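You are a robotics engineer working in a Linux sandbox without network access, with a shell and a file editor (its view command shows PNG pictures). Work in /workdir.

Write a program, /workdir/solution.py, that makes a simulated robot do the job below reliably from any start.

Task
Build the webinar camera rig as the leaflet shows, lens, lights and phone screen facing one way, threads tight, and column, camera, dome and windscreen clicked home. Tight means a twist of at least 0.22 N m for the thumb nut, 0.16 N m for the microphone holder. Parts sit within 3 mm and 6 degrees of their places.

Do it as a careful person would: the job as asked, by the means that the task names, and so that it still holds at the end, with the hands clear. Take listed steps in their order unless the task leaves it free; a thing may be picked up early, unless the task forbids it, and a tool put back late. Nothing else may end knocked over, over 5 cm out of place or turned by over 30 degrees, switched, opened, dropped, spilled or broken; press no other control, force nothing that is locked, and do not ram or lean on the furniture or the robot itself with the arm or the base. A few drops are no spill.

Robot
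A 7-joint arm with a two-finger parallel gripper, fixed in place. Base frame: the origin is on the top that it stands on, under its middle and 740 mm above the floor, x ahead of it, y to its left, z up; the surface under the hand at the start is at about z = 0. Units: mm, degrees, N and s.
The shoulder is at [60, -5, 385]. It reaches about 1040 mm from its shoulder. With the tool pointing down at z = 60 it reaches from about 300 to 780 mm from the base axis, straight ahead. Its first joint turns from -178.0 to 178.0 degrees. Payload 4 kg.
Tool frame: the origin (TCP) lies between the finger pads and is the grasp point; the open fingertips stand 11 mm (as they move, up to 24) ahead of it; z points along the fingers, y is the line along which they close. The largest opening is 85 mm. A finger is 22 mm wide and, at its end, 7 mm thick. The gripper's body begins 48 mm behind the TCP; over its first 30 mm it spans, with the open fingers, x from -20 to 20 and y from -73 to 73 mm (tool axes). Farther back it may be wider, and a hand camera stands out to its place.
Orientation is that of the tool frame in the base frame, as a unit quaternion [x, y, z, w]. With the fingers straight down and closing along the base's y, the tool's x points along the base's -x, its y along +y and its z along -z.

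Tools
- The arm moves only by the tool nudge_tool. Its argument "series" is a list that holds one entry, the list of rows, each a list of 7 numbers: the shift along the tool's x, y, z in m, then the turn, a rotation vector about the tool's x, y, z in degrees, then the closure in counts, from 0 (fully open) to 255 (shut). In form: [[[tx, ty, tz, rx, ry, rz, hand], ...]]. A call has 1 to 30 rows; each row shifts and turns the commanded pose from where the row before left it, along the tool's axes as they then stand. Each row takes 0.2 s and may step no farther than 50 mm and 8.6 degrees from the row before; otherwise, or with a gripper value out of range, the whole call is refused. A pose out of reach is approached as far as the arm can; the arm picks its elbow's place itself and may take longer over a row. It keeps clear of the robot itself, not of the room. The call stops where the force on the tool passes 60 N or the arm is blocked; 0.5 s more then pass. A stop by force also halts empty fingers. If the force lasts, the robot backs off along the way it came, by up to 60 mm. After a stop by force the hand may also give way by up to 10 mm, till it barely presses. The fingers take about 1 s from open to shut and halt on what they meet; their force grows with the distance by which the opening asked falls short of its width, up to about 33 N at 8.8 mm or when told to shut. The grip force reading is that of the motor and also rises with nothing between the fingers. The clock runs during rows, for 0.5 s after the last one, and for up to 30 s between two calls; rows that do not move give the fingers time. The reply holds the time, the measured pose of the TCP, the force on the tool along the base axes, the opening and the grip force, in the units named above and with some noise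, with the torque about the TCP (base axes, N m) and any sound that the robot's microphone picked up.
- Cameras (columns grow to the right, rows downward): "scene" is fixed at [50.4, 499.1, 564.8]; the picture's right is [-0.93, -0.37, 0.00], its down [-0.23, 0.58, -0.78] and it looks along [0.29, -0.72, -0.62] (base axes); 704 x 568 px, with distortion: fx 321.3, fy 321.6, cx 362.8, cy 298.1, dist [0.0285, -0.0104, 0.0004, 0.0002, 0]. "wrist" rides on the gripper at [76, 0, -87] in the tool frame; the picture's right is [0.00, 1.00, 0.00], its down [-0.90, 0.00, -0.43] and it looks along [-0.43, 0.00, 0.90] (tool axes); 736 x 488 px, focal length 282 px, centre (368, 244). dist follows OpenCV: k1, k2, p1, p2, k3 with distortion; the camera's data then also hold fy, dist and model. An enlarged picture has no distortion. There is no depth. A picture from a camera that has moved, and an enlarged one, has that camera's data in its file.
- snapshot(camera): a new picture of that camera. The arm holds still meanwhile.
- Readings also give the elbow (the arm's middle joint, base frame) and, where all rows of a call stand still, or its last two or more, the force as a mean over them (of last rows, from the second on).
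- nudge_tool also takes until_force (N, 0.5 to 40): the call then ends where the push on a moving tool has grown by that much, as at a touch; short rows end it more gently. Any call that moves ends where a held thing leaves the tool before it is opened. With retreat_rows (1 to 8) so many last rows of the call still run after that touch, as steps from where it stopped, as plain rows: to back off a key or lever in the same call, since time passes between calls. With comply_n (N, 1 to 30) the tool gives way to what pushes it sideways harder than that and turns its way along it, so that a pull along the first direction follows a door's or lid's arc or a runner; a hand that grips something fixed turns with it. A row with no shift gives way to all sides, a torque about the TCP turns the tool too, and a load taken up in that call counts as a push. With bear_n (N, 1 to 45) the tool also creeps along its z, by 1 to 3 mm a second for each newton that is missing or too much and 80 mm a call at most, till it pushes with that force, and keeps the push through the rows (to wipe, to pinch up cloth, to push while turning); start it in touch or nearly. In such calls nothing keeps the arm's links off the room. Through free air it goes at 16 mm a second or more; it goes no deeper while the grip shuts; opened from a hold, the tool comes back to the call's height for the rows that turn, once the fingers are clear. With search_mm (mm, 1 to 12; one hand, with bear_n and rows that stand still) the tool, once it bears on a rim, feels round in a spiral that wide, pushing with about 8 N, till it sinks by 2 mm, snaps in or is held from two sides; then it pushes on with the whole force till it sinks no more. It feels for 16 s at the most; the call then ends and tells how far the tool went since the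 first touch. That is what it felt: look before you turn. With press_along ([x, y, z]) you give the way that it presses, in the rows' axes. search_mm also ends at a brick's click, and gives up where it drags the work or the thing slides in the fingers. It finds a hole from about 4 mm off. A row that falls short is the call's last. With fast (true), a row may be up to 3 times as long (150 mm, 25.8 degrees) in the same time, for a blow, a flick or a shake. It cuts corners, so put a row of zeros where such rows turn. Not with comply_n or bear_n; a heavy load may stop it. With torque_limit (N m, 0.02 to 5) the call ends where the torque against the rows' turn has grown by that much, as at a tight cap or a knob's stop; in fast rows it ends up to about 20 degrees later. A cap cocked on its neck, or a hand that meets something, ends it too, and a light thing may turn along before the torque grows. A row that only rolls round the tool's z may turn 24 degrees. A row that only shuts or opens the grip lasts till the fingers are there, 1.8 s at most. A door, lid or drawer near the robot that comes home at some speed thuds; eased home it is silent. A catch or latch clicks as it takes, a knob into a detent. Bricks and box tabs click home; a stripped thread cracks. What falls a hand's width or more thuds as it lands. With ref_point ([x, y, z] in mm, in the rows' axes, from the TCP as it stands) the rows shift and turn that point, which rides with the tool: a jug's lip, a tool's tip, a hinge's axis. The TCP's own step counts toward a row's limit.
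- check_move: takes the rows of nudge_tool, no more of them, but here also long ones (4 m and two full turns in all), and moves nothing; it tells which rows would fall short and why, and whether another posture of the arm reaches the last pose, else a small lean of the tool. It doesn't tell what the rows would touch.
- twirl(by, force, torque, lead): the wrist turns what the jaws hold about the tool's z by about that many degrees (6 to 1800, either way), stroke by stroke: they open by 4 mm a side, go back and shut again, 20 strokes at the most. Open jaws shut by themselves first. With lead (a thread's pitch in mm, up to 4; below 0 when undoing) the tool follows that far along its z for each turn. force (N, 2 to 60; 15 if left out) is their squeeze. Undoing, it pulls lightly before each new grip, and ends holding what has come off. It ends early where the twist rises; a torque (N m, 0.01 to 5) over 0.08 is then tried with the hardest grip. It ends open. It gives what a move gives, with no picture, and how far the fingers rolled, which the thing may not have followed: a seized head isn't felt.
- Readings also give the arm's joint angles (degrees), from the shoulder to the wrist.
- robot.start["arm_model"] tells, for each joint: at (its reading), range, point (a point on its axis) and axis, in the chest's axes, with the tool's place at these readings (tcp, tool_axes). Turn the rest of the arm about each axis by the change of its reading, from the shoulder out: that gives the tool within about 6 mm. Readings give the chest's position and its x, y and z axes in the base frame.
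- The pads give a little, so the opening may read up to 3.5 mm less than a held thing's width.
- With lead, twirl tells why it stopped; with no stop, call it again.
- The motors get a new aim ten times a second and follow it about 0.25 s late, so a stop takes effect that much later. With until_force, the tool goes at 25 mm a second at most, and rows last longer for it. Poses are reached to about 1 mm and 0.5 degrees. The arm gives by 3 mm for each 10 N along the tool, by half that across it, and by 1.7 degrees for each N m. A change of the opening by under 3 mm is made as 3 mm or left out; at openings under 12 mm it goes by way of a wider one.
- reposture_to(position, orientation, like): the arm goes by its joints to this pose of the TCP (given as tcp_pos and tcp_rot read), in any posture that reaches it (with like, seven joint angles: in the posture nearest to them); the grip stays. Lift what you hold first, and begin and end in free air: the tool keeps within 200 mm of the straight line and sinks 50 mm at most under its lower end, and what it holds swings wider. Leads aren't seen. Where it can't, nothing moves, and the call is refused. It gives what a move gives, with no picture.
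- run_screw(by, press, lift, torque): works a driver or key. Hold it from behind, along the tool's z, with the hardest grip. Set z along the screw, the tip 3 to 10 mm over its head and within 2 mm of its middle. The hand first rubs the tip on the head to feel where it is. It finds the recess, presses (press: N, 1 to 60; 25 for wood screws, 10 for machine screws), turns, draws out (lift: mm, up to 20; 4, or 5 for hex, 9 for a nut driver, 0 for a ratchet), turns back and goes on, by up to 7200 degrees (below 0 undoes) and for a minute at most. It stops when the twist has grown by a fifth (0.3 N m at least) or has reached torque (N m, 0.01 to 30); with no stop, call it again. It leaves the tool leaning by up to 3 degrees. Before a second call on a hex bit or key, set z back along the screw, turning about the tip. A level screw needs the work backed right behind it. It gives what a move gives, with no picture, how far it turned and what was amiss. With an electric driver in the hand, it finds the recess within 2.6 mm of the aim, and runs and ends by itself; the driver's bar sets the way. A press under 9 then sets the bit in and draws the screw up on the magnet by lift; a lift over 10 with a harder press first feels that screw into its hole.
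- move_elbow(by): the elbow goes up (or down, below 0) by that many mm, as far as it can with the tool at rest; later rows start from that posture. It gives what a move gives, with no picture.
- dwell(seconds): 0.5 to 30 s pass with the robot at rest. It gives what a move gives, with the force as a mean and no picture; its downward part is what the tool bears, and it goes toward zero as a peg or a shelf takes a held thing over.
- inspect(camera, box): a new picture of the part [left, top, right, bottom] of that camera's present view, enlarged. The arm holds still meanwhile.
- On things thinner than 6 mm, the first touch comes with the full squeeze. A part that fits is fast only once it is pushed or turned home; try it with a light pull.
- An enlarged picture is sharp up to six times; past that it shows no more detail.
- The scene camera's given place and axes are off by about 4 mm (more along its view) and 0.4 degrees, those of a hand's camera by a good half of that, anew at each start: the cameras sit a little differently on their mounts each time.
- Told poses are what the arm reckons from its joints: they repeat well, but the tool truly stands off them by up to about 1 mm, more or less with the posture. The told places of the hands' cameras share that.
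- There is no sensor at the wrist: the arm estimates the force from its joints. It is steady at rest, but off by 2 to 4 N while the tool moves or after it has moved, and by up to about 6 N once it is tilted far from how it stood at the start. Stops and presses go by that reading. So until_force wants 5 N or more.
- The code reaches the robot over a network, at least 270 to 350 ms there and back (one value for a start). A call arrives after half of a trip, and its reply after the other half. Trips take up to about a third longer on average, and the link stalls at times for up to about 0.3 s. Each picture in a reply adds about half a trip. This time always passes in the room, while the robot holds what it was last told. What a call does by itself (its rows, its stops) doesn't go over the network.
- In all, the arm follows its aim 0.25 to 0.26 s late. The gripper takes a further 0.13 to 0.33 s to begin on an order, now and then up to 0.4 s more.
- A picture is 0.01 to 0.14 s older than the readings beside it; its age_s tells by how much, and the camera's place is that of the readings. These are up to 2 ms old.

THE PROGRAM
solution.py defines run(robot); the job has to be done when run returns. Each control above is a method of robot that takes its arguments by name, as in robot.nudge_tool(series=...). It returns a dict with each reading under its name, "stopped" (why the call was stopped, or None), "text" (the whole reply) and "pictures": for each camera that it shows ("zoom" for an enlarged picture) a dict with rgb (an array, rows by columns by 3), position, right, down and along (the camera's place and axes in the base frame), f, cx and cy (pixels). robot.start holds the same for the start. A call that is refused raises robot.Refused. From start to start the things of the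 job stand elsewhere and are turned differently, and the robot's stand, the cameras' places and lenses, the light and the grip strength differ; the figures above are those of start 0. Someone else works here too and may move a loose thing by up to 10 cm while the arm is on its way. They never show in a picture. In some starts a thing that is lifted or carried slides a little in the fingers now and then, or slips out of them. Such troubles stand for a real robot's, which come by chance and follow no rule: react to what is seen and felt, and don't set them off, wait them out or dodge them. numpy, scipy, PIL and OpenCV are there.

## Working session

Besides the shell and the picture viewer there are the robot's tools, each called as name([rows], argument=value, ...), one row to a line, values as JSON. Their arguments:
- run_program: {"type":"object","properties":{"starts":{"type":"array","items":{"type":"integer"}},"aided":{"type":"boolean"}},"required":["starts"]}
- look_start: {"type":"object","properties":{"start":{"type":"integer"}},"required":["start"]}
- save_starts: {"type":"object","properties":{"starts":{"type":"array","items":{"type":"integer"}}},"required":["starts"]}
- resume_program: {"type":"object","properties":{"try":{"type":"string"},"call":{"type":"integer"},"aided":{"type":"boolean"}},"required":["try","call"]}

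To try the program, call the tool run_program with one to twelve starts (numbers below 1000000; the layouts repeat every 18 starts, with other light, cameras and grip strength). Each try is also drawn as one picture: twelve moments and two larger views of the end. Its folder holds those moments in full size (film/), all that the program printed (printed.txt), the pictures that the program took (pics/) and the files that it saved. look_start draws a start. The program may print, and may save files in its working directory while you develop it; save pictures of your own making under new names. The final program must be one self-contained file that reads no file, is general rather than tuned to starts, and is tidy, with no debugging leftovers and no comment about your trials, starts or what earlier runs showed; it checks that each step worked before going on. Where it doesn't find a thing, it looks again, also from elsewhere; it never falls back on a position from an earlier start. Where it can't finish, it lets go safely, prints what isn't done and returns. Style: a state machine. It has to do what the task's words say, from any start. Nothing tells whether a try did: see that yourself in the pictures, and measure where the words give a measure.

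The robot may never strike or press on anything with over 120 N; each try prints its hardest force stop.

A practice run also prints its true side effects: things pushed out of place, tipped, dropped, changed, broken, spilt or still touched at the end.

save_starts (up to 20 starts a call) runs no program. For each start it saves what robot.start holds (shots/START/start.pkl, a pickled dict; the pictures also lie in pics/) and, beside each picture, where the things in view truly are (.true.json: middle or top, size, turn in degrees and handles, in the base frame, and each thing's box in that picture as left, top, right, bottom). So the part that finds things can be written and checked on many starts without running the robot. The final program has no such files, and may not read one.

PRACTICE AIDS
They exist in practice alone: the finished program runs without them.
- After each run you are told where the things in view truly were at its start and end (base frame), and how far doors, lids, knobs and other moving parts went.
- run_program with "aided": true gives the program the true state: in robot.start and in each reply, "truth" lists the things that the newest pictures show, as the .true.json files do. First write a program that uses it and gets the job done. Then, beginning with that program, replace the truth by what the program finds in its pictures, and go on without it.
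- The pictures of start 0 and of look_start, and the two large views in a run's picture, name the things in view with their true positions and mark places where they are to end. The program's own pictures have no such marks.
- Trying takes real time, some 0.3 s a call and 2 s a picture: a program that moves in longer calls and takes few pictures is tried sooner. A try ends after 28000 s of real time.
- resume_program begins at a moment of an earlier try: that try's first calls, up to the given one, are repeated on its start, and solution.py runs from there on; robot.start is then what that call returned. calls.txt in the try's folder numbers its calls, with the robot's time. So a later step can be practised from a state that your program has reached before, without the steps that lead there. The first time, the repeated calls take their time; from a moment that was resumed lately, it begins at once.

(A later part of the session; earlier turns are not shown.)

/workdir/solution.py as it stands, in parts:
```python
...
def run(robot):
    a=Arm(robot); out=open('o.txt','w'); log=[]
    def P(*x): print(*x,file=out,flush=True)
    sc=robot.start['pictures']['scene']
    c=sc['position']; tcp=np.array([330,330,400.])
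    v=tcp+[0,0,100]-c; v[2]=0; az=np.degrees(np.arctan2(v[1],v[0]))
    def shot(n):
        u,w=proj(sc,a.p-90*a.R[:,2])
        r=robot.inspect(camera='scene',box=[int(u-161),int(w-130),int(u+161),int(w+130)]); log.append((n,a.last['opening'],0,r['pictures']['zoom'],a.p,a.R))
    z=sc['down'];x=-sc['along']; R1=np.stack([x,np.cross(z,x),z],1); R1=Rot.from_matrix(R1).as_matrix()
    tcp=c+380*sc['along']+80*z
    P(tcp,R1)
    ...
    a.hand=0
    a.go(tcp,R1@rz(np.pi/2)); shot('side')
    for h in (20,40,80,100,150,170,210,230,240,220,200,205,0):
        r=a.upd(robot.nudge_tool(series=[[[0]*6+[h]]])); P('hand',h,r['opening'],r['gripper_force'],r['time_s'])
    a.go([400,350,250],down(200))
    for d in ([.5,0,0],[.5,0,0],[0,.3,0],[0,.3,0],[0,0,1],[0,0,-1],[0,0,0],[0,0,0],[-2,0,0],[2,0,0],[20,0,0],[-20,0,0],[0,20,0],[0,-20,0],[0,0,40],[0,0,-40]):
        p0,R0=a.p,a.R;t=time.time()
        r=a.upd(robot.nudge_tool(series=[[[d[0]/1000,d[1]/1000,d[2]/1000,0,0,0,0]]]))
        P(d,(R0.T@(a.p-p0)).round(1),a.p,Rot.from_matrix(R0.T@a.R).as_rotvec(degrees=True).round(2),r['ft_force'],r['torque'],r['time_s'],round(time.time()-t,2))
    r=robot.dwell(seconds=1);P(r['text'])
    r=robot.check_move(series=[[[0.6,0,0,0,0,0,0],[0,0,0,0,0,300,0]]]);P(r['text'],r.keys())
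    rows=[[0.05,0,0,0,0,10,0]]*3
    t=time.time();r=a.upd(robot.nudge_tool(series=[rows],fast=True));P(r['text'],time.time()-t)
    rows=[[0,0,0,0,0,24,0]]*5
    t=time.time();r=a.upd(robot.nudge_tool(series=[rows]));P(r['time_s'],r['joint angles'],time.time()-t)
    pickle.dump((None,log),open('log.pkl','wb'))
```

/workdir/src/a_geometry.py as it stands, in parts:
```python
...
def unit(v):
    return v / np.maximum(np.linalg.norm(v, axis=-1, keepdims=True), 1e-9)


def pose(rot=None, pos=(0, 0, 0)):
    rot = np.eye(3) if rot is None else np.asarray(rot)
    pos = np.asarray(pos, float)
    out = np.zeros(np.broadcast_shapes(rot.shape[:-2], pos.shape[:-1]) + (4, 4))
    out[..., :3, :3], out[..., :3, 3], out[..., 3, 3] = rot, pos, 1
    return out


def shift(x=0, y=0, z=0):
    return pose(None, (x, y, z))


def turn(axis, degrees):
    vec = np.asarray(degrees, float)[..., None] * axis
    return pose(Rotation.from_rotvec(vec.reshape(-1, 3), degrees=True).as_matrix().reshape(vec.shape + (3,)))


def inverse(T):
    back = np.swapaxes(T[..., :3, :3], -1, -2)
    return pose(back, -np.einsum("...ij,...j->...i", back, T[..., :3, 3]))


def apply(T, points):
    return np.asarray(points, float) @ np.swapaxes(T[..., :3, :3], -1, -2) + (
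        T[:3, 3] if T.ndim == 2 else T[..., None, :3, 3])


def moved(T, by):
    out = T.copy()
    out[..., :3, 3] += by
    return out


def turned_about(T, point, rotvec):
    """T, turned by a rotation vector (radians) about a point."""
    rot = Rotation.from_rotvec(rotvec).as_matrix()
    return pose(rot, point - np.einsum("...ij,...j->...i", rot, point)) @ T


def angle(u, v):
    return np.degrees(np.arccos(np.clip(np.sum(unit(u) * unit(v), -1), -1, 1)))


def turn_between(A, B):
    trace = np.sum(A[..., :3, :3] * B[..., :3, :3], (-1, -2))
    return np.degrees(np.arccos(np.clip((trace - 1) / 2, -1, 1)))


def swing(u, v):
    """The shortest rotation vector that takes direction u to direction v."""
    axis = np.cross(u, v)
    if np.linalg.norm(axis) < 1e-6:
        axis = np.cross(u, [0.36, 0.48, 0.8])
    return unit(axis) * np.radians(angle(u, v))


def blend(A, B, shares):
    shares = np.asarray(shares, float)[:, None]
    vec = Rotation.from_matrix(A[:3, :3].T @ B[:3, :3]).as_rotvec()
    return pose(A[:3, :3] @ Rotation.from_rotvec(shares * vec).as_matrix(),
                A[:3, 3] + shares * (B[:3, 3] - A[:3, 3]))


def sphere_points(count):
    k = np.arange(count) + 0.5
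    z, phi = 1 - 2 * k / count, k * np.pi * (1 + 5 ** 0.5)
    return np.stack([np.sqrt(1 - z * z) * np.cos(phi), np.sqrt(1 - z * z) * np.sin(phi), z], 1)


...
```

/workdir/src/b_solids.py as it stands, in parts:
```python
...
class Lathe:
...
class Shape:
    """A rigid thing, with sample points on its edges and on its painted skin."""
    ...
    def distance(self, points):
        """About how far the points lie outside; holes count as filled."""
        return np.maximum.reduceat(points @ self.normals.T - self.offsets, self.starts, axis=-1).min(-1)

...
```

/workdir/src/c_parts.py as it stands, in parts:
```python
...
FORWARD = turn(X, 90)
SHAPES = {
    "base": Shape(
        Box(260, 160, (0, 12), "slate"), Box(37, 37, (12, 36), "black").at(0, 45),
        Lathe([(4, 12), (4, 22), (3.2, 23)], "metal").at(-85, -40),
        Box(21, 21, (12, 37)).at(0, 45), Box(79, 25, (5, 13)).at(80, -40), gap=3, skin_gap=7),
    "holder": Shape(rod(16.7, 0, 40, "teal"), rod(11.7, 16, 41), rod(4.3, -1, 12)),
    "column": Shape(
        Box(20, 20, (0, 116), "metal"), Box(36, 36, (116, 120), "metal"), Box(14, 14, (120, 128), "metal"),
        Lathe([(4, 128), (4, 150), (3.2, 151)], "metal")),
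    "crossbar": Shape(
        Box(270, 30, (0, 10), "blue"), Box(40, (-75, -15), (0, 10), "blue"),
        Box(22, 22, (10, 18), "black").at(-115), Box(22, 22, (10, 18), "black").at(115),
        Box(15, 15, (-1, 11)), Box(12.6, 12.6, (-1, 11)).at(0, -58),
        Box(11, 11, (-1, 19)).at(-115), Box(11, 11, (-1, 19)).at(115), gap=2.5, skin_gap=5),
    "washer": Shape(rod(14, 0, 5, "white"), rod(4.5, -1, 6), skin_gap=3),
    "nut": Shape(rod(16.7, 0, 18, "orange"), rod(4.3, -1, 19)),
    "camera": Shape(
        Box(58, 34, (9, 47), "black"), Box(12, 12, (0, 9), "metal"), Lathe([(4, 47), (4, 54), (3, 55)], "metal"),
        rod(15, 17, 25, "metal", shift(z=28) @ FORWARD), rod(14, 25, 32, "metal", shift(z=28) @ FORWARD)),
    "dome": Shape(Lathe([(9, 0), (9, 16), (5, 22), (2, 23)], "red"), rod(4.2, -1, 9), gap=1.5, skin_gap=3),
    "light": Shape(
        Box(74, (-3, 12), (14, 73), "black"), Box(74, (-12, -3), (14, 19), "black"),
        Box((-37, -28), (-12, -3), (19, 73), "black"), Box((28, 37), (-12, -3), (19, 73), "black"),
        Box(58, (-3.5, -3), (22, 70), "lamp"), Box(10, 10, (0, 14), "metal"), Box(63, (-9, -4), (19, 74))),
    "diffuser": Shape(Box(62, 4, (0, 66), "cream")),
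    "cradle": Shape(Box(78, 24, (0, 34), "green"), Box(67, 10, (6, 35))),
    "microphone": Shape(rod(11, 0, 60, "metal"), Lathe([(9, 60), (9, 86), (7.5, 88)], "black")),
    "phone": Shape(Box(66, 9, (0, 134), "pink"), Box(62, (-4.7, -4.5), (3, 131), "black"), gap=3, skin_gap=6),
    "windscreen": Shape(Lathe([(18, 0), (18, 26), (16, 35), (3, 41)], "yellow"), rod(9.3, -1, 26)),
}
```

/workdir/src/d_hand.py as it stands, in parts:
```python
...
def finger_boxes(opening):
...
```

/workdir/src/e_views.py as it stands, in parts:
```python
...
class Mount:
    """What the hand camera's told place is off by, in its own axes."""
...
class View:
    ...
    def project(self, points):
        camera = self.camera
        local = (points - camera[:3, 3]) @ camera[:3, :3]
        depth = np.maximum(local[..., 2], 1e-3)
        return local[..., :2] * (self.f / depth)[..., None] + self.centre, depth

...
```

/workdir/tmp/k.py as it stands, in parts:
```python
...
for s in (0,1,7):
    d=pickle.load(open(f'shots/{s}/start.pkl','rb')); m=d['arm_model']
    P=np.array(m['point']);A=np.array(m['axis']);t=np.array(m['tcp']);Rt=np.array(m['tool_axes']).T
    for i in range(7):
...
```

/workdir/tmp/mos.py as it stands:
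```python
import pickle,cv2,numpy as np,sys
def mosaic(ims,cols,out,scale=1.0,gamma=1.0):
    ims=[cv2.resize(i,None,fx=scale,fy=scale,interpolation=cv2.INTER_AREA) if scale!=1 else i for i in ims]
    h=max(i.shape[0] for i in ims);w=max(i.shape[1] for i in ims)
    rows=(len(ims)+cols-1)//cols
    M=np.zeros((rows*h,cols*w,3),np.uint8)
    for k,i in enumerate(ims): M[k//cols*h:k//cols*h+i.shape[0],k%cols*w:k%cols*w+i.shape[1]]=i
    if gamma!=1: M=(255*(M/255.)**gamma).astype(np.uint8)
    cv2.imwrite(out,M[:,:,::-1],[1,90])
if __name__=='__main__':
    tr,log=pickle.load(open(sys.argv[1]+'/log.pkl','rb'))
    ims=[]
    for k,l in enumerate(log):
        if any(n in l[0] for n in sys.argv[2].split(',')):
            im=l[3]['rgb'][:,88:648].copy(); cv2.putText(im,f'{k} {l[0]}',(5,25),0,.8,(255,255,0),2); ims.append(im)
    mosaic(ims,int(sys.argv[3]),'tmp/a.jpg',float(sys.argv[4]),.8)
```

View /workdir/tmp/a.jpg

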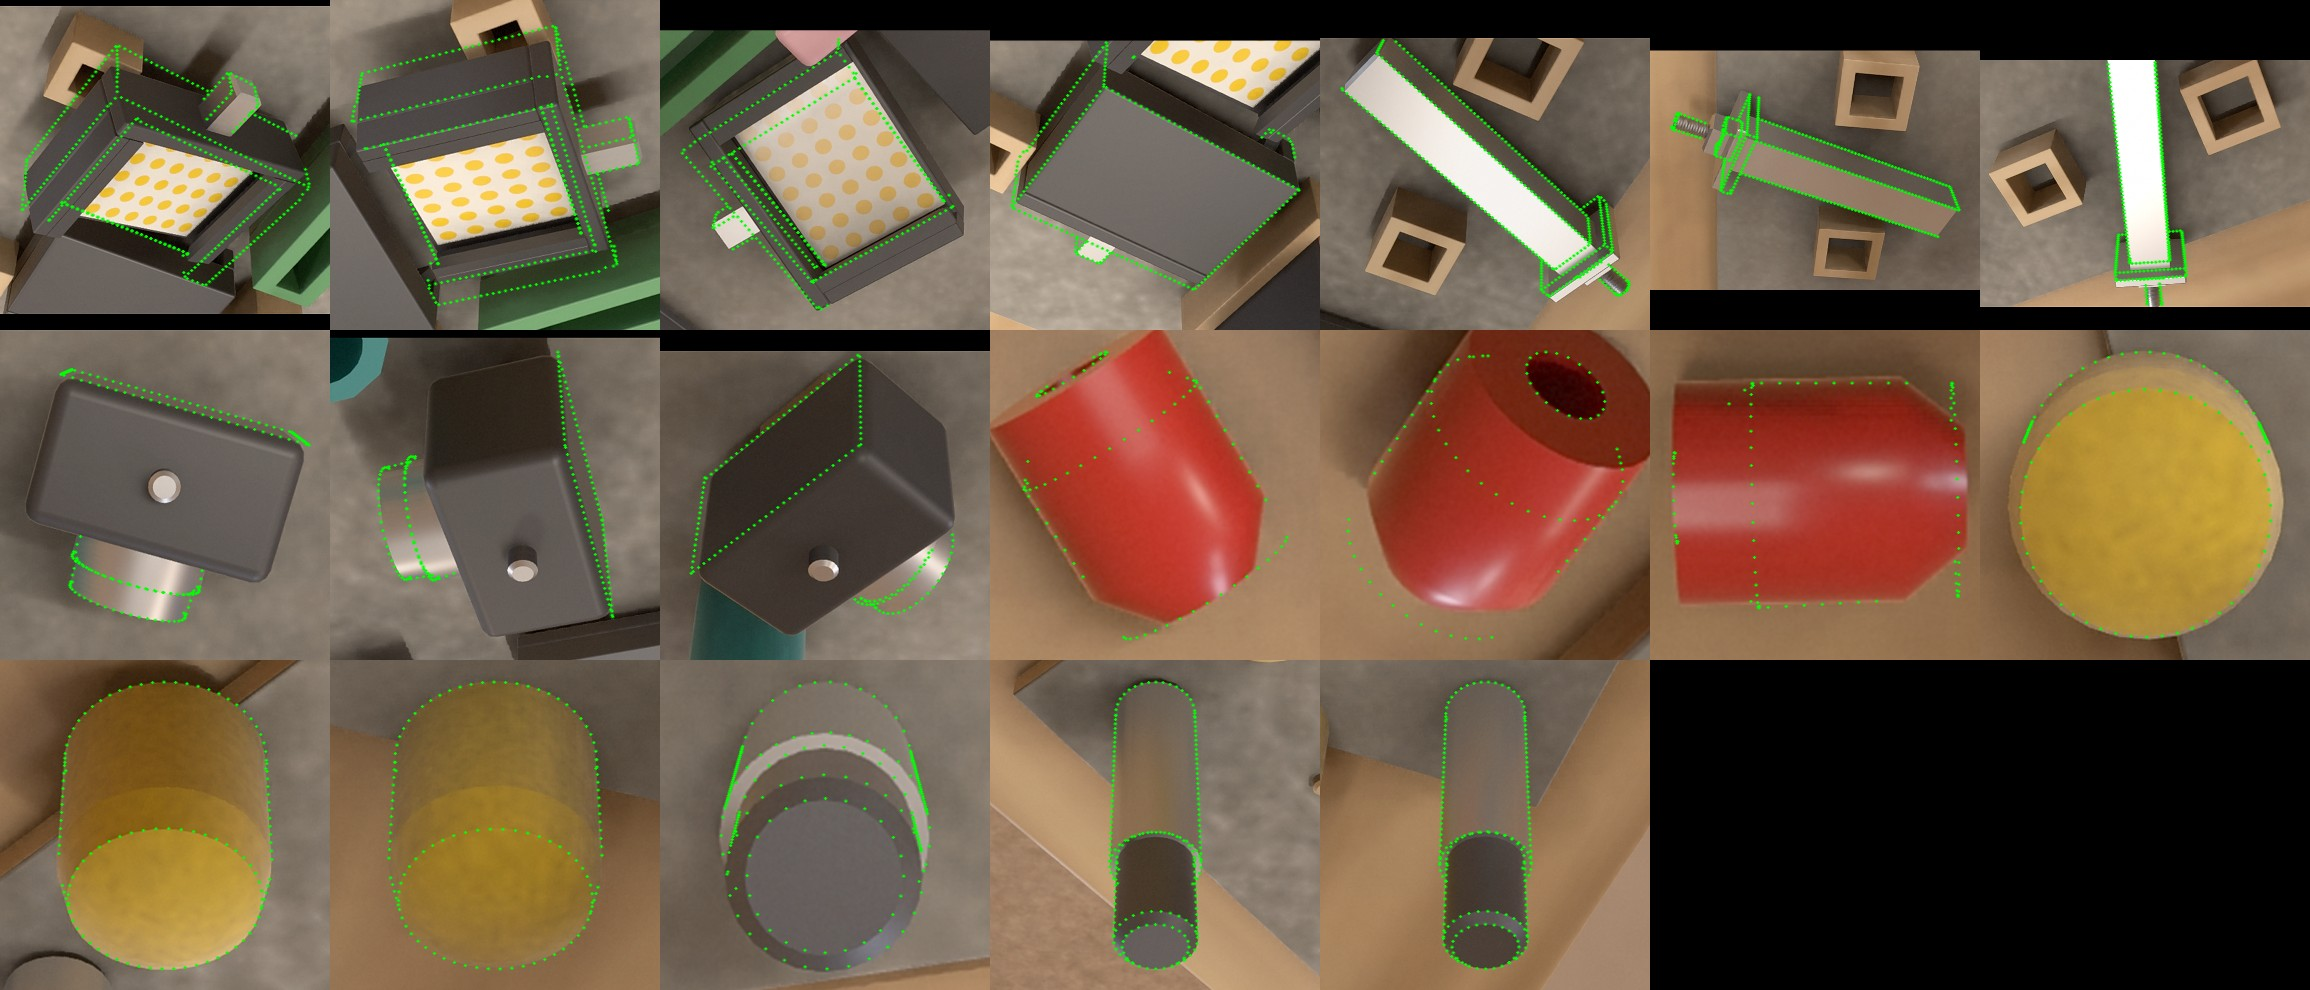

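```bash
cd /workdir; cat > src/g_arm.py <<'E'
# -------------------------------------------------------------- kinematics

def about_z(a):
    c, s, o = np.cos(a), np.sin(a), np.zeros_like(a)
    return np.stack([c, -s, o, s, c, o, o, o, o + 1], -1).reshape(a.shape + (3, 3))


def about_y(a):
    c, s, o = np.cos(a), np.sin(a), np.zeros_like(a)
    return np.stack([c, o, s, o, o + 1, o, -s, o, c], -1).reshape(a.shape + (3, 3))


def wrapped(a):
    return (a + 180) % 360 - 180


class Kinematics:
    """The arm as a shoulder, an elbow and a wrist; joint angles in degrees."""

    SWIVELS = np.array([0, -15, 15, -30, 30, -50, 50])

    def __init__(self, start):
        model = start["arm_model"]
        self.limits = np.array(model["range"], float)
        self.points = np.array(model["point"], float) + start["chest position"]
        self.axes = unit(np.array(model["axis"], float))
        self.tool = pose(Rotation.from_matrix(np.transpose(model["tool_axes"])).as_matrix(),
                         np.add(model["tcp"], start["chest position"]))
        self.tool, self.points, self.axes = self.forward(-np.array(model["at"]))
        self.shoulder = np.r_[self.points[0, :2], self.points[1, 2]]
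        heights = np.r_[self.points[[1, 3, 5], 2], self.tool[2, 3]]
        self.upper, self.fore, self.hand = np.diff(heights)

    def forward(self, q):
        """The tool's pose, and a point on each joint's axis with that axis."""
        turns = Rotation.from_rotvec(self.axes * np.asarray(q)[:, None], degrees=True).as_matrix()
        rot, pos, points, axes = np.eye(3), np.zeros(3), [], []
        for point, axis, step in zip(self.points, self.axes, turns):
            points.append(rot @ point + pos)
            axes.append(rot @ axis)
            pos = pos + rot @ (point - step @ point)
            rot = rot @ step
        return pose(rot, pos) @ self.tool, np.array(points), np.array(axes)

    def postures(self, tools):
        """For each tool pose, joint angles at several elbow places and both wrist bends, with their costs."""
        wrist = tools[:, :3, 3] - self.hand * tools[:, :3, 2] - self.shoulder
        span = np.linalg.norm(wrist, axis=1)[:, None, None]
        line = unit(wrist)[:, None]
        foot = (self.upper ** 2 - self.fore ** 2 + span ** 2) / (2 * span)
        up = unit(Z - line[..., 2:] * line)
        swivel = np.radians(self.SWIVELS)[:, None]
        elbow = foot * line + np.sqrt(np.maximum(self.upper ** 2 - foot ** 2, 0)) * (
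            np.cos(swivel) * up + np.sin(swivel) * np.cross(line, up))
        q1, q2 = np.arctan2(elbow[..., 1], elbow[..., 0]), np.radians(angle(elbow, Z))
        rot = about_z(q1) @ about_y(q2)
        fore = np.einsum("nmji,nmj->nmi", rot, unit(wrist[:, None] - elbow))
        q3, q4 = -np.arctan2(fore[..., 1], fore[..., 0]), np.radians(angle(fore, Z))
        rest = np.swapaxes(rot @ about_z(-q3) @ about_y(q4), -1, -2) @ (tools[:, None, :3, :3] @ self.tool[:3, :3].T)
        q = np.degrees(np.stack([q1, q2, q3, q4, -np.arctan2(rest[..., 1, 2], rest[..., 0, 2]),
                                 np.radians(angle(rest[..., 2], Z)), -np.arctan2(rest[..., 2, 1], -rest[..., 2, 0])], -1))
        q = np.concatenate([q, wrapped(q * [1, 1, 1, 1, 1, -1, 1] + [0, 0, 0, 0, 180, 0, 180])], 1)
        cost = self.strain(q) + np.tile(np.square(self.SWIVELS / 50), 2)
        return q, np.where(span[:, 0] < self.upper + self.fore - 3, cost, np.inf)

    def strain(self, q):
        """How awkward a posture is: near a stop, stretched out, or with the wrist straight or bent back."""
        room = np.minimum(q - self.limits[:, 0], self.limits[:, 1] - q)
        cost = np.sum(np.square(np.maximum(1 - room / [20, 15, 20, 30, 25, 14, 25], 0)), -1) * 3
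        cost += 3 * np.square(np.maximum(1 - np.abs(q[..., 5]) / 25, 0)) + 1.5 * (q[..., 5] < 0)
        return np.where(room.min(-1) > 2, cost, np.inf)

    def follow(self, q, tools):
        """The joint angles that the arm goes through along a path, moving least; None if it can't."""
        path = []
        for goal in tools:
            for _ in range(8):
                now, points, axes = self.forward(q)
                error = np.r_[(goal[:3, 3] - now[:3, 3]) / 300,
                              Rotation.from_matrix(goal[:3, :3] @ now[:3, :3].T).as_rotvec()]
                if np.abs(error).max() < 0.002:
                    break
                J = np.hstack([np.cross(axes, now[:3, 3] - points) / 300, axes]).T
                q = q + np.clip(np.degrees(J.T @ np.linalg.solve(J @ J.T + 1e-4 * np.eye(6), error)), -20, 20)
            else:
                return None
            if not np.isfinite(self.strain(q)):
                return None
            path.append(q)
        return np.array(path)


E
cat > tmp/k2.py <<'E'
exec(open('/workdir/dev/lib.py').read())
st=pickle.load(open('shots/13/start.pkl','rb'));K=Kinematics(st)
def dn(y): return turn(Z,y)@turn(X,180)
def t(q,goal,act):
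    T=K.forward(q)[0];t0=time.time();p=K.follow(np.array(q,float),blend(T,goal,np.linspace(0,1,25)[1:]));print(None if p is None else p[-1].round(1),act,round(time.time()-t0,3))
t(st['joint angles'],shift(390,330,330)@dn(90),[49.8,25.0,7.2,88.8,-3.1,66.4,47.9])
t([49.8,25.0,7.2,88.8,-3.1,66.4,47.9],shift(390,300,200)@turn(X,-35)@dn(90),[62.2,52.2,13.5,75.7,10.3,81.1,34.9])
t([49.8,25.0,7.2,88.8,-3.1,66.4,47.9],shift(390,270,300)@turn(X,-62)@dn(90),[66.0,59.5,17.1,60.8,21.6,111.3,38.4])
t([8.4,73.9,-98.9,90.2,-106.2,-98.4,-81.0],pose(Rotation.from_quat([0.086,0.996,-0.001,0.004]).as_matrix(),[252.9,324.0,249.6]),[13.1,43.8,-74.4,111.6,-131.7,-64.3,-117.9])
q,c=K.postures((shift(390,300,200)@turn(X,-35)@dn(90))[None]);print(q[0,:3],c, K.forward(q[0,1])[0])
E
python3 tmp/k2.py
```

```text
[49.9 25.   7.6 88.8 -3.5 66.4 48.3] [49.8, 25.0, 7.2, 88.8, -3.1, 66.4, 47.9] 0.008
[62.3 52.1 13.5 76.  10.6 81.  34.5] [62.2, 52.2, 13.5, 75.7, 10.3, 81.1, 34.9] 0.008
[ 65.9  59.7  17.   60.6  21.8 111.6  38.4] [66.0, 59.5, 17.1, 60.8, 21.6, 111.3, 38.4] 0.007
[  12.4   65.4  -97.7  111.6 -115.4  -88.1 -135.1] [13.1, 43.8, -74.4, 111.6, -131.7, -64.3, -117.9] 0.008
[[ 55.35  51.84  -0.    75.61  19.19  82.9   27.06]
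 [ 65.06  53.11  18.74  75.61   6.92  80.53  37.34]
 [ 45.65  53.11 -18.74  75.61  30.78  87.32  17.56]] [[0.   0.09 0.09 0.36 0.36 1.   1.01 2.1   inf 2.33  inf 3.95 2.81  inf]] [[ -0.     1.     0.   390.41]
 [  0.82   0.    -0.57 302.69]
 [ -0.57  -0.    -0.82 196.47]
 [  0.     0.     0.     1.  ]]
```

```bash
cd /workdir; python3 - <<'E'
s=open('src/c_parts.py').read()
s=s[:s.index('SHAPES = {')]+'''SHAPES = {
    "base": Shape(
        Box(260, 160, (0, 16), "slate"), Box(37, 37, (16, 36), "black").at(0, 45),
        Lathe([(4, 16), (4, 26), (3.1, 27)], "metal").at(-85, -40),
        Box(21, 21, (16, 36)).at(0, 45), Box(79, 25, (8, 16)).at(80, -40), gap=3, skin_gap=7),
    "holder": Shape(rod(16.7, 0, 40, "teal"), rod(11.7, 16, 40), rod(4.3, 0, 12)),
    "column": Shape(
        Box(20, 20, (0, 116), "metal"), Box(36, 36, (116, 120), "metal"), Box(14, 14, (120, 128), "metal"),
        Lathe([(4, 128), (4, 150), (3.2, 151)], "metal")),
    "crossbar": Shape(
        Box(270, 30, (0, 10), "blue"), Box(40, (-75, -15), (0, 10), "blue"),
        Box(22, 22, (10, 18), "black").at(-115), Box(22, 22, (10, 18), "black").at(115),
        Box(15, 15, (0, 10)), Box(12.6, 12.6, (0, 10)).at(0, -58),
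        Box(11, 11, (0, 18)).at(-115), Box(11, 11, (0, 18)).at(115), gap=2.5, skin_gap=5),
    "washer": Shape(rod(14, 0, 5, "white"), rod(4.5, 0, 5), skin_gap=3),
    "nut": Shape(rod(16.7, 0, 18, "orange"), rod(4.3, 0, 18)),
    "camera": Shape(
        Box(58, 34, (9, 47), "black"), Box(12, 12, (0, 9), "metal"), Lathe([(3.6, 47), (3.6, 54), (2.6, 55)], "metal"),
        rod(15, 17, 25, "metal", shift(z=28) @ FORWARD), rod(14, 25, 32, "metal", shift(z=28) @ FORWARD)),
    "dome": Shape(Lathe([(9, 0), (9, 18), (4.5, 23)], "red"), rod(4, 0, 9), gap=1.5, skin_gap=3),
    "light": Shape(
        Box(74, (-3, 12), (14, 73), "black"), Box(74, (-12, -3), (14, 19), "black"),
        Box((-37, -28), (-12, -3), (19, 73), "black"), Box((28, 37), (-12, -3), (19, 73), "black"),
        Box(58, (-3.5, -3), (22, 70), "lamp"), Box(10, 10, (0, 14), "metal"), Box(63, (-9, -4), (19, 73))),
    "diffuser": Shape(Box(62, 4, (0, 66), "cream")),
    "cradle": Shape(Box(78, 24, (0, 34), "green"), Box(67, 10, (6, 34))),
    "microphone": Shape(rod(11, 0, 61, "metal"), Lathe([(9.5, 61), (9.5, 86), (7.5, 88)], "black")),
    "phone": Shape(Box(66, 9, (0, 134), "pink"), Box(62, (-4.7, -4.5), (3, 131), "black"), gap=3, skin_gap=6),
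    "windscreen": Shape(Lathe([(18, 0), (18, 26), (16, 35.5), (3, 41)], "yellow"), rod(9.8, 0, 26)),
}


'''
open('src/c_parts.py','w').write(s)
E
cat > src/h_room.py <<'E'
# -------------------------------------------------------------- clearances

STAND = Shape(Box((-95, 125), (-135, 220), (0, 112), "robot"), rod(36, 112, 900, "robot").at(-55, 170),
              rod(50, 112, 330, "robot").at(60, 0), gap=14, skin_gap=14)


def hand_boxes(narrow, wide):
    """The room that the hand takes at all openings in a range, as middles and half sizes."""
    low = np.array([[box.low for box in finger_boxes(o) + BODY_BOXES] for o in (narrow, wide)]).min(0)
    high = np.array([[box.high for box in finger_boxes(o) + BODY_BOXES] for o in (narrow, wide)]).max(0)
    return (low + high) / 2, (high - low) / 2


def box_gaps(points, boxes):
    middles, halves = boxes
    return np.max(np.abs(points[:, None] - middles) - halves, -1)


CORNERS = np.array(list(itertools.product((-1, 1), repeat=3)))


class Room:
    """What stands in the arm's way: the desk, the board and clouds of points on all else."""

    def __init__(self, board, things):
        self.to_board = inverse(board)
        clouds = [apply(T, shape.cloud) for shape, T in things]
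        self.fixed = np.vstack(clouds) if clouds else np.zeros((0, 3))
        self.cloud = np.vstack([self.fixed, STAND.cloud])
        self.tall = self.fixed[self.fixed[:, 2] > 70][::3]

    def ground(self, points, border=0.0):
        local = apply(self.to_board, points)
        return BOARD_TOP * np.all(np.abs(local[..., :2]) < BOARD_HALF + border, -1)

    def room_gap(self, points):
        """How far points stay above the ground and within the space that belongs to the job."""
        sideways = JOB_HALF_WIDTH - np.abs(apply(self.to_board, points)[..., 0])
        return np.minimum(points[..., 2] - self.ground(points, 6), sideways).min(-1)

    def near(self, points, margin):
        low, high = points.min(0) - margin, points.max(0) + margin
        cloud = self.cloud[self.cloud[:, 2] > low[2]]
        return cloud[np.all((cloud > low) & (cloud < high), 1)]

    def hand_gaps(self, tools, boxes):
        """The hand's height over the ground, for many tool poses at once."""
        return self.room_gap(apply(tools, (boxes[0][:, None] + boxes[1][:, None] * CORNERS).reshape(-1, 3)))

    def hand_gap(self, tool, boxes, enough=20):
        corners = apply(tool, (boxes[0][:, None] + boxes[1][:, None] * CORNERS).reshape(-1, 3))
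        local = apply(inverse(tool), self.near(corners, enough))
        local = local[(local[:, 2] < 25 + enough) & ((np.abs(local[:, 0]) < 20 + enough) | (local[:, 2] < enough - 83))]
        return min(box_gaps(local, boxes).min(initial=enough), enough)

    def thing_gap(self, shape, T, enough=20):
        corners = apply(T, shape.middle + (shape.high - shape.middle) * CORNERS)
        local = apply(inverse(T), self.near(corners, enough))
        local = local[np.all((local > shape.low - enough) & (local < shape.high + enough), 1)]
        return min(shape.distance(local).min(initial=enough), enough)

    def arm_gap(self, joints):
        """How far the upper arm and the forearm stay from things; joints as Kinematics.forward gives them."""
        gap = self.room_gap(joints[[3, 5]]) - 55
        for a, b in ((joints[1], joints[3]), (joints[3], joints[5])):
            share = np.clip((self.tall - a) @ (b - a) / ((b - a) @ (b - a)), 0, 1)
            gap = min(gap, np.linalg.norm(self.tall - a - share[:, None] * (b - a), axis=1).min(initial=999) - 55)
        return gap


E
cat >> src/c_parts.py <<'E'
# The board's frame: origin on the desk under its middle, turned like the base on it.
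BOARD_HALF, BOARD_TOP, JOB_HALF_WIDTH = np.array([410, 165]), 8.0, 560
BASE_ON_BOARD = shift(0, 45, BOARD_TOP)
LEAFLET = Shape(Box(420, (0, 3), (0, 297), "white"), gap=8, skin_gap=12)
LEAFLET_LEAN = turn(X, -27)


E
cat > src/i_motion.py <<'E'
# ------------------------------------------------------------------ motion

class Trouble(Exception):
    """A step didn't go as it should."""


def densify(waypoints, mm=25.0, degrees=7.0):
    path = []
    for A, B in zip(waypoints, waypoints[1:]):
        count = int(max(np.linalg.norm(B[:3, 3] - A[:3, 3]) / mm, turn_between(A, B) / degrees)) + 1
        path.extend(blend(A, B, np.arange(1, count + 1) / count))
    return np.array(path)


def closure_for(opening):
    return int(np.clip(round(255 * (1 - opening / FULL_OPENING)), 0, 255))


class Arm:
    """The robot's controls, in poses of the base frame."""

    def __init__(self, robot):
        self.robot, self.kin, self.mount = robot, Kinematics(robot.start), Mount()
        self.closure, self.load = 0, None
        self.note(robot.start)

    def note(self, reply):
        self.reply = reply
        self.tool = pose(Rotation.from_quat(reply["tcp_rot"]).as_matrix(), reply["tcp_pos"])
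        self.q = np.array(reply["joint angles"], float)
        self.opening, self.force = reply["opening"], np.array(reply["ft_force"], float)
        return reply

    def call(self, control, **arguments):
        try:
            return self.note(getattr(self.robot, control)(**arguments))
        except self.robot.Refused as refusal:
            raise Trouble(f"{control} was refused: {refusal}") from None

    def glide(self, path, **options):
        """Moves through the poses, one row each; ends early at a stop."""
        rows, before = [], self.tool
        for T in path:
            step = inverse(before) @ T
            rows.append([*(step[:3, 3] / 1000).tolist(),
                         *Rotation.from_matrix(step[:3, :3]).as_rotvec(degrees=True).tolist(), self.closure])
            before = T
        for first in range(0, len(rows), 30):
            if self.call("nudge_tool", series=[rows[first:first + 30]], **options)["stopped"]:
                break
        return self.reply

    def straight(self, *goals, mm=25.0, **options):
        return self.glide(densify([self.tool, *goals], mm), **options)

    def settle(self, goal, mm=0.3, degrees=0.35, tries=3):
        for _ in range(tries):
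            if np.linalg.norm(goal[:3, 3] - self.tool[:3, 3]) < mm and turn_between(goal, self.tool) < degrees:
                break
            self.straight(goal)

    def grip(self, opening):
        self.closure = closure_for(opening)
        return self.glide([self.tool])

    def gaps(self, room, tools, postures):
        boxes = hand_boxes(self.opening, self.opening)
        gaps = room.hand_gaps(tools, boxes)
        for k, (tool, q) in enumerate(zip(tools, postures)):
            gaps[k] = min(gaps[k], room.hand_gap(tool, boxes), room.arm_gap(self.kin.forward(q)[1]))
            if self.load:
                shape, T = self.load[0], tool @ self.load[1]
                gaps[k] = min(gaps[k], room.thing_gap(shape, T), room.room_gap(apply(T, shape.cloud[::3])))
        return gaps

    def is_clear(self, room, tools, postures):
        """Away from its two ends a path has to keep well off everything."""
        gaps = self.gaps(room, tools, postures)
        steps = np.linalg.norm(np.diff(tools[:, :3, 3], axis=0), axis=1) + 2 * turn_between(tools[1:], tools[:-1])
        way = np.r_[0, np.cumsum(steps)]
        needed = np.minimum(min(gaps[0], 3) - 1 + 0.12 * way, min(gaps[-1], 3) - 1 + 0.12 * (way[-1] - way))
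        return bool(np.all(gaps >= np.minimum(needed, 15)))

    def raised(self, tool, height):
        """The pose, lifted to a height and drawn in as far as the arm's reach asks."""
        T = moved(tool, max(0, height - tool[2, 3]) * Z)
        wrist = T[:3, 3] - self.kin.hand * T[:3, 2] - self.kin.shoulder
        reach = max(self.kin.upper + self.kin.fore - 15, np.linalg.norm(wrist - T[:3, 3] + tool[:3, 3]))
        excess = np.linalg.norm(wrist[:2]) - np.sqrt(max(reach ** 2 - wrist[2] ** 2, 1))
        return moved(T, -max(excess, 0) * unit(wrist * (1, 1, 0)))

    def crossing(self, start, end, q_end):
        """A straight way between two poses on which the tool turns as it would going by the joints."""
        count = int(max(np.abs(q_end - self.q).max() / 7, np.linalg.norm(end[:3, 3] - start[:3, 3]) / 40)) + 1
        shares = np.linspace(0, 1, count + 1)
        path = np.array([self.kin.forward(self.q + s * (q_end - self.q))[0] for s in shares])
        path[:, :3, :3] = blend(np.eye(4), end @ inverse(path[-1]), shares)[:, :3, :3] @ path[:, :3, :3]
        path[:, :3, 3] = start[:3, 3] + shares[:, None] * (end[:3, 3] - start[:3, 3])
        return list(path[1:])

    def ends(self, goal, then):
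        """Postures at the goal from which the path `then` can be followed, the handiest first."""
        postures, costs = (a[0] for a in self.kin.postures(goal[None]))
        costs = costs + np.abs(postures - self.q).max(1) / 150
        found = []
        for k in np.argsort(costs)[:np.isfinite(costs).sum()]:
            path = self.kin.follow(postures[k], [goal, *then])
            if path is not None:
                found.append(path[0])
            if len(found) == 3:
                break
        return found

    def travel(self, goal, room, then=()):
        """Goes to a pose by the lowest clear way, in a posture that also serves the path `then`."""
        ends = self.ends(goal, then)
        lowest = min(self.tool[2, 3], goal[2, 3])
        heights = [lowest] + [h for h in range(70, 480, 40) if h > lowest + 15]
        for by_joints, q_end in itertools.product((False, True), ends):
            for height in heights:
                start, end = self.raised(self.tool, height), self.raised(goal, height)
                going = self.travel_by_joints if by_joints else self.travel_by_rows
                if going(start, end, goal, q_end, room, then):
                    if self.reply["stopped"] or np.linalg.norm(goal[:3, 3] - self.tool[:3, 3]) > 6:
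                        raise Trouble(f"the arm fell short on its way ({self.reply['stopped']})")
                    return
        raise Trouble("no clear way")

    def travel_by_rows(self, start, end, goal, q_end, room, then):
        waypoints = [self.tool, start, *self.crossing(start, end, q_end), goal]
        path = np.array([self.tool, *densify(waypoints)])
        postures = self.kin.follow(self.q, [*path, *then])
        if postures is None or np.abs(postures[:, 2]).max() > max(abs(self.q[2]), abs(q_end[2])) + 35:
            return False
        bend = np.abs(postures[:, 5])
        if bend.min() < min(10, bend[0] - 1, bend[-1] - 1) or not self.is_clear(room, path, postures):
            return False
        rows = thinned(path, *((35, 7) if self.load else (48, 8.4)))
        if len(rows):
            self.glide(rows)
        return True

    def travel_by_joints(self, start, end, goal, q_end, room, then):
        up, down = np.array([self.tool, *densify([self.tool, start])]), densify([end, goal])
        rising, falling = self.kin.follow(self.q, up), self.kin.follow(q_end, [*down[::-1], end])
        if rising is None or falling is None:
            return False
        count = int(np.abs(falling[-1] - rising[-1]).max() / 4) + 2
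        between = np.linspace(rising[-1], falling[-1], count)
        tools = np.array([self.kin.forward(q)[0] for q in between])
        if tools[:, 2, 3].min() < min(start[2, 3], end[2, 3]) - 40 or not self.is_clear(
                room, np.concatenate([up, tools, down]), np.concatenate([rising, between, falling[-2::-1]])):
            return False
        if start[2, 3] > self.tool[2, 3] + 1:
            self.straight(start, mm=35)
        try:
            self.call("reposture_to", position=end[:3, 3].tolist(), like=falling[-1].tolist(),
                      orientation=Rotation.from_matrix(end[:3, :3]).as_quat().tolist())
        except Trouble:
            return False
        if not self.reply["stopped"] and end[2, 3] > goal[2, 3] + 1:
            self.straight(goal, mm=35)
        return True

    def view_from(self, tool):
        """A view without a picture, to tell what the hand camera would see."""
        eye = tool @ EYE
        blank = dict(self.robot.start["pictures"]["wrist"], position=eye[:3, 3], right=eye[:3, 0], down=eye[:3, 1],
                     along=eye[:3, 2])
        return View(blank, tool, self.opening, self.mount)

    def photograph(self, points, tiles=1):
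        """An enlarged picture of the points, joined from up to so many tiles."""
        whole = self.view_from(self.tool)
        pixels = np.clip(whole.project(points)[0], 0, whole.size)
        low, high = pixels.min(0), pixels.max(0)
        grids = [np.array(g) for g in itertools.product((1, 2, 3), repeat=2) if g[0] * g[1] <= tiles]
        zooms = [min(6.0, *(whole.size * (0.92 * g + 0.08) / np.maximum(high - low, 1))) for g in grids]
        best = int(np.argmax([zoom - 0.05 * g.prod() for zoom, g in zip(zooms, grids)]))
        grid, size = grids[best], np.minimum(np.ceil(whole.size / zooms[best]), whole.size)
        extent = np.minimum(size * (0.92 * grid + 0.08), whole.size)
        corner = np.clip((low + high - extent) / 2, 0, whole.size - extent)
        pictures = []
        for cell in itertools.product(*map(range, grid)):
            at = np.floor(corner + (extent - size) * cell / np.maximum(grid - 1, 1))
            reply = self.robot.inspect(camera="wrist", box=[int(v) for v in (*at, *(at + size))])
            pictures.append(reply["pictures"]["zoom"])
        return View(joined(pictures), self.tool, self.opening, self.mount)


def thinned(path, mm, degrees):
    """The path after its first pose, in rows that are as long as is allowed."""
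    steps = np.maximum(np.linalg.norm(np.diff(path[:, :3, 3], axis=0), axis=1) / mm,
                       turn_between(path[1:], path[:-1]) / degrees)
    way = np.r_[0, np.cumsum(steps + 1e-6)]
    rows = []
    for mark in np.linspace(0, way[-1], int(way[-1]) + 2)[1:]:
        k = min(np.searchsorted(way, mark), len(way) - 1)
        rows.append(blend(path[k - 1], path[k], [(mark - way[k - 1]) / (way[k] - way[k - 1])])[0])
    return rows


def joined(pictures):
    """One picture from overlapping tiles, their exposures evened out."""
    if len(pictures) == 1:
        return pictures[0]
    centres = np.array([(p["cx"], p["cy"]) for p in pictures])
    height, width = pictures[0]["rgb"].shape[:2]
    size = tuple(int(v) for v in np.ptp(centres, axis=0) + (width, height))
    feather = np.minimum.outer(*(np.minimum(np.arange(n), np.arange(n)[::-1]) + 0.01 for n in (height, width)))
    total, weights = np.zeros((size[1], size[0], 3), np.float32), np.zeros(size[::-1], np.float32)
    for picture, centre in zip(pictures, centres):
        place = np.column_stack([np.eye(2), centres.max(0) - centre])
        tile = cv2.warpAffine(picture["rgb"].astype(np.float32), place, size, borderMode=cv2.BORDER_REPLICATE)
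        weight = cv2.warpAffine(feather.astype(np.float32), place, size)
        both = (weight > 1) & (weights > 1)
        if both.any():
            tile *= np.median((total[both] / weights[both, None] + 1) / (tile[both] + 1), axis=0)
        total += tile * weight[..., None]
        weights += weight
    rgb = np.clip(total / np.maximum(weights, 1e-6)[..., None], 0, 255)
    return dict(pictures[0], rgb=rgb, cx=centres[:, 0].max(), cy=centres[:, 1].max())


def choose_vantage(arm, room, target, distance, earlier=(), steepest=50):
    """A tool pose from which the hand camera sees the target, and from another side than before."""
    rays = sphere_points(260)
    rays = rays[angle(rays, -Z) < steepest]
    aim = unit(np.array([0, -0.3, 1]))
    eyes = np.array([turned_about(pose(None, target), target, swing(aim, ray)) for ray in rays])
    eyes = (eyes[:, None] @ turn(aim, np.arange(0, 360, 20)) @ pose(None, -distance * aim)).reshape(-1, 4, 4)
    tools = eyes @ inverse(EYE)
    postures, costs = arm.kin.postures(tools)
    costs = costs + np.abs(postures - arm.q).max(2) / 90 + turn_between(tools, arm.tool)[:, None] / 120
    sight = unit(eyes[:, :3, 3] - target)
    cost = costs.min(1) + np.square(angle(sight, Z) / (45 if earlier else 22)) + np.square(angle(tools[:, :3, 2], -Z) / 70)
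    for eye in earlier:
        cost += 8 * np.square(np.maximum(1 - angle(sight, eye - target) / 48, 0))
    for k in np.argsort(cost)[:min(np.isfinite(cost).sum(), 150)]:
        line = target + np.linspace(0.25, 1, 12)[:, None] * (eyes[k, :3, 3] - target)
        if np.linalg.norm(room.near(line, 25)[::4, None] - line, axis=2).min(initial=99) < 20:
            continue
        if arm.gaps(room, tools[k:k + 1], postures[k, [costs[k].argmin()]])[0] >= 18:
            yield tools[k]


E
cat > dev/build.py <<'E'
import glob,sys
s=''.join(open(f).read() for f in sorted(glob.glob('/workdir/src/[a-y]_*.py')))
for f in sys.argv[1:]: s+=open(f).read()
open('/workdir/solution.py','w').write(s); compile(s,'s','exec'); print(s.count('\n'),'lines')
E
cat > dev/t_collect.py <<'E'
import pickle,time
def run(robot):
    out=open('o.txt','w')
    def P(*x): print(*x,file=out,flush=True)
    arm=Arm(robot); tr=robot.start['truth']
    cb=[t for t in tr if t['name']=='crossbar'][0]
    board=shift(*cb['centre'][:2])@turn(Z,cb['yaw'])@shift(0,112)
    things=[(Shape(Box(940,460,(0,150),'x'),gap=30,skin_gap=30),board),(Shape(Box(560,220,(0,275),'x'),gap=20,skin_gap=20),board@shift(0,320))]
    room=Room(board,things); low=Room(board,things[1:]); log=[]
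    zones=[((-290,0),(190,215),400,3,2),((0,0),(150,170),330,2,2),((300,-10),(170,190),380,3,2)]
    zones.sort(key=lambda z:apply(board,(*z[0],0))@arm.tool[:3,3]*0+z[0][0]*np.sign(apply(inverse(board),arm.tool[:3,3])[0]+1e-6)*-1)
    for c,h,D,n,tiles in zones:
        eyes=[];tg=apply(board,(*c,20));pts=apply(board,np.r_[c,35]+CORNERS*np.r_[h,30]*[.9,.9,1])
        for i in range(n):
            t=time.time()
            for tool in choose_vantage(arm,low,tg,D,eyes):
                try: arm.travel(tool,room); break
                except Trouble as e: P('trouble',e)
            t1=time.time()-t
            v=arm.photograph(pts,tiles); eyes.append(v.eye); log.append(v)
            P(c,arm.reply['time_s'],round(t1,1),round(time.time()-t,1),round(time.process_time(),1),arm.q,v.f,v.size,angle(v.eye-tg,Z).round())
    L=[]
    for v in log:
        c=v.told;L.append((dict(rgb=v.rgb,position=c[:3,3],right=c[:3,0],down=c[:3,1],along=c[:3,2],f=v.f,cx=v.centre[0]+.5,cy=v.centre[1]+.5),v.tool))
    pickle.dump((robot.start,L),open('log.pkl','wb'))
E
python3 dev/build.py dev/t_collect.py
cat > tmp/fake.py <<'E'
# dry run of motion planning with a kinematic stand-in
exec(open('/workdir/dev/lib.py').read())
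class Fake:
    class Refused(Exception):pass
    def __init__(s,n):
        s.start=pickle.load(open(f'/workdir/shots/{n}/start.pkl','rb'));s.start['truth']=json.load(open(f'/workdir/shots/{n}/pics/000_scene.true.json'))['things']
        s.K=Kinematics(s.start);s.q=np.array(s.start['joint angles']);s.t=0;s.o=85;s.rep=0
    def rep_(s):
        T=s.K.forward(s.q)[0];return {'tcp_pos':T[:3,3],'tcp_rot':Rotation.from_matrix(T[:3,:3]).as_quat(),'joint angles':s.q.round(),'opening':s.o,'ft_force':[0,0,0],'stopped':None,'time_s':round(s.t,1),'text':''}
    def nudge_tool(s,series,**k):
        T=s.K.forward(s.q)[0];P=[]
        for r in series[0]:
            assert np.linalg.norm(r[:3])<=.05 and np.linalg.norm(r[3:6])<=8.6
            T=T@pose(Rotation.from_rotvec(r[3:6],degrees=True).as_matrix(),np.array(r[:3])*1000);P.append(T)
        s.q=s.K.follow(s.q,P)[-1];s.t+=.2*len(P)+.8;s.o=85*(1-r[6]/255);return s.rep_()
    def reposture_to(s,position,orientation,like):
        s.t+=np.abs(s.q-like).max()/20+.8;s.q=np.array(like);s.rep+=1;return s.rep_()
    def inspect(s,camera,box):
        p=dict(s.start['pictures']['wrist']);z=736/(box[2]-box[0]);e=s.K.forward(s.q)[0]@EYE;p.update(f=282*z,cx=(368-box[0])*z,cy=(244-box[1])*z,position=e[:3,3],right=e[:3,0],down=e[:3,1],along=e[:3,2]);s.t+=.5
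        return {'pictures':{'zoom':p}}
if __name__=='__main__':
    import os;exec(open('/workdir/dev/t_collect.py').read());os.chdir('/workdir/tmp')
    for n in (15,7):
        f=Fake(n);run(f);print(open('o.txt').read(),f.rep)
E
python3 tmp/fake.py
```

```text
933 lines
Still running in the background as job /tmp/bash_jobs.1000/bab5c53b8b1a (pid 1618).
```

```bash
cd /workdir; cat tmp/o.txt | head -20; kill -- -$(cat /tmp/bash_jobs.1000/bab5c53b8b1a/pid)
```

```text
trouble no clear way
trouble no clear way
trouble no clear way
trouble no clear way
trouble no clear way
trouble no clear way
trouble no clear way
trouble no clear way
trouble no clear way
trouble no clear way
trouble no clear way
trouble no clear way
trouble no clear way
trouble no clear way
trouble no clear way
trouble no clear way
trouble no clear way
trouble no clear way
trouble no clear way
trouble no clear way
```

```bash
cd /workdir; cat > tmp/d1.py <<'E'
__name__='x'
exec(open('/workdir/tmp/fake.py').read())
f=Fake(15);arm=Arm(f);tr=f.start['truth']
cb=[t for t in tr if t['name']=='crossbar'][0]
board=shift(*cb['centre'][:2])@turn(Z,cb['yaw'])@shift(0,112)
things=[(Shape(Box(940,460,(0,150),'x'),gap=30,skin_gap=30),board),(Shape(Box(560,220,(0,275),'x'),gap=20,skin_gap=20),board@shift(0,320))]
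room=Room(board,things); low=Room(board,things[1:])
tg=apply(board,(-290,0,20))
t=time.time();tool=next(choose_vantage(arm,low,tg,400));print(tool,time.time()-t)
e=arm.ends(tool,());print(e,arm.q)
path=np.array([arm.tool,*densify([arm.tool,*arm.crossing(arm.tool,tool,e[0]),tool])]);ps=arm.kin.follow(arm.q,path);print(ps[-1],arm.gaps(room,path,ps),time.time()-t)
E
timeout 100 python3 tmp/d1.py
```

```text
[[ -0.9    0.42   0.09 665.37]
 [  0.43   0.9    0.1  356.54]
 [ -0.04   0.13  -0.99 325.83]
 [  0.     0.     0.     1.  ]] 0.015519142150878906
[array([ 29.18,  55.83,  -0.01,  32.15,  -2.72,  84.57, 125.52]), array([ 25.08,  56.83, -16.89,  31.69,  11.99,  84.92, 120.81]), array([ 33.51,  55.86,  16.95,  32.64, -17.31,  85.41, 130.23])] [-13.7  40.2 -45.6  90.4  31.3  62.8 140.2]
[ 21.1   58.94 -35.62  31.51  28.59  86.56 115.73] [ 1.5  -5.07 -3.59  1.81 -3.24 -4.08 -0.09  2.33  1.38  4.8  13.52 20.   20.   20.   20.   20.   20.   20.   20.   20.  ] 0.03929305076599121
```

```bash
cd /workdir; python3 - <<'E'
s=open('src/i_motion.py').read()
s=s.replace("np.diff(tools[:, :3, 3], axis=0), axis=1) + 2 * turn_between","np.diff(tools[:, :2, 3], axis=0), axis=1) + 2 * turn_between")
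open('src/i_motion.py','w').write(s)
s=open('dev/t_collect.py').read()
s=s.replace("(Shape(Box(560,220,(0,275),'x'),gap=20,skin_gap=20),board@shift(0,320))","(Shape(Box(560,(0,30),(0,300),'x'),gap=20,skin_gap=20),board@shift(0,215)@LEAFLET_LEAN)")
s=s.replace("for tool in choose_vantage(arm,low,tg,D,eyes):","for tool in itertools.islice(choose_vantage(arm,room,tg,D,eyes),4):").replace("Box(940,460,(0,150),'x'),gap=30,skin_gap=30),board)","Box(940,440,(0,100),'x'),gap=30,skin_gap=30),board),(Shape(Box(70,12,(0,145),'x')),board@shift(320,85))")
open('dev/t_collect.py','w').write(s)
s=open('src/i_motion.py').read()
s=s.replace("np.linspace(0.25, 1, 12)","np.linspace(0.4, 1, 12)")
open('src/i_motion.py','w').write(s)
E
python3 dev/build.py dev/t_collect.py; timeout 100 python3 tmp/fake.py
```

```text
933 lines
(-290, 0) 2.0 0.1 0.2 0.9 [ 21.  59. -35.  31.  29.  87. 116.] 498.9230769230769 [736 863] 13.0
(-290, 0) 5.0 0.0 0.1 1.0 [ 58.  61. -16.  46.  53.  85.  88.] 554.951871657754 [1412  488] 48.0
(-290, 0) 9.6 0.1 0.2 1.1 [-13.  74. -47.  35.   2.  83.  89.] 617.7142857142858 [736 937] 34.0
(0, 0) 13.0 0.1 0.1 1.2 [ 22.  35. -35.  95.  21.  53.  48.] 553.472 [736 937] 5.0
(0, 0) 16.0 0.0 0.1 1.3 [ -2.  67. -39.  61.  -0.  81.  66.] 749.2851985559566 [736 937] 36.0
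(300, -10) 19.6 0.1 0.1 1.5 [ 44.  21. -47. 109.  16.  54.  33.] 520.1804511278195 [736 899] 5.0
(300, -10) 22.8 0.0 0.1 1.6 [ 19.  43. -40.  94.  -4.  67.  39.] 718.1730103806228 [736 936] 33.0
(300, -10) 26.2 0.1 0.1 1.6 [ 90.  58. -22.  46.  23. 107.  -5.] 521.4874371859297 [736 488] 37.0
 0
(300, -10) 2.0 0.1 0.1 1.8 [ -5.  52. -32.  50.  21.  76. 136.] 591.3162393162393 [736 936] 13.0
(300, -10) 5.0 0.0 0.1 1.9 [38. 39. -9. 96. 60. 53. 79.] 565.5367847411444 [736 937] 48.0
(300, -10) 9.4 0.1 0.1 2.0 [33. 63.  2. 28. 22. 96. 23.] 559.4393530997304 [736 936] 31.0
(0, 0) 12.8 0.1 0.1 2.1 [-15.  29.  -9.  97.   7.  56.  62.] 537.699481865285 [736 930] 11.0
(0, 0) 15.8 0.1 0.1 2.2 [-52.  54. -12.  76. -19.  78.  82.] 687.2582781456954 [736 936] 34.0
(-290, 0) 18.8 0.1 0.1 2.3 [-76.  26.  -9.  93.  -8.  72. 111.] 587.9660056657224 [736 936] 9.0
(-290, 0) 22.2 0.1 0.1 2.4 [-21.  26. -18. 103.  31.  72.  75.] 515.0173697270471 [736 891] 35.0
(-290, 0) 26.0 0.0 0.0 2.5 [-28.  53.   4.  54.  10. 104.  32.] 507.4621026894866 [736 488] 42.0
 0
```

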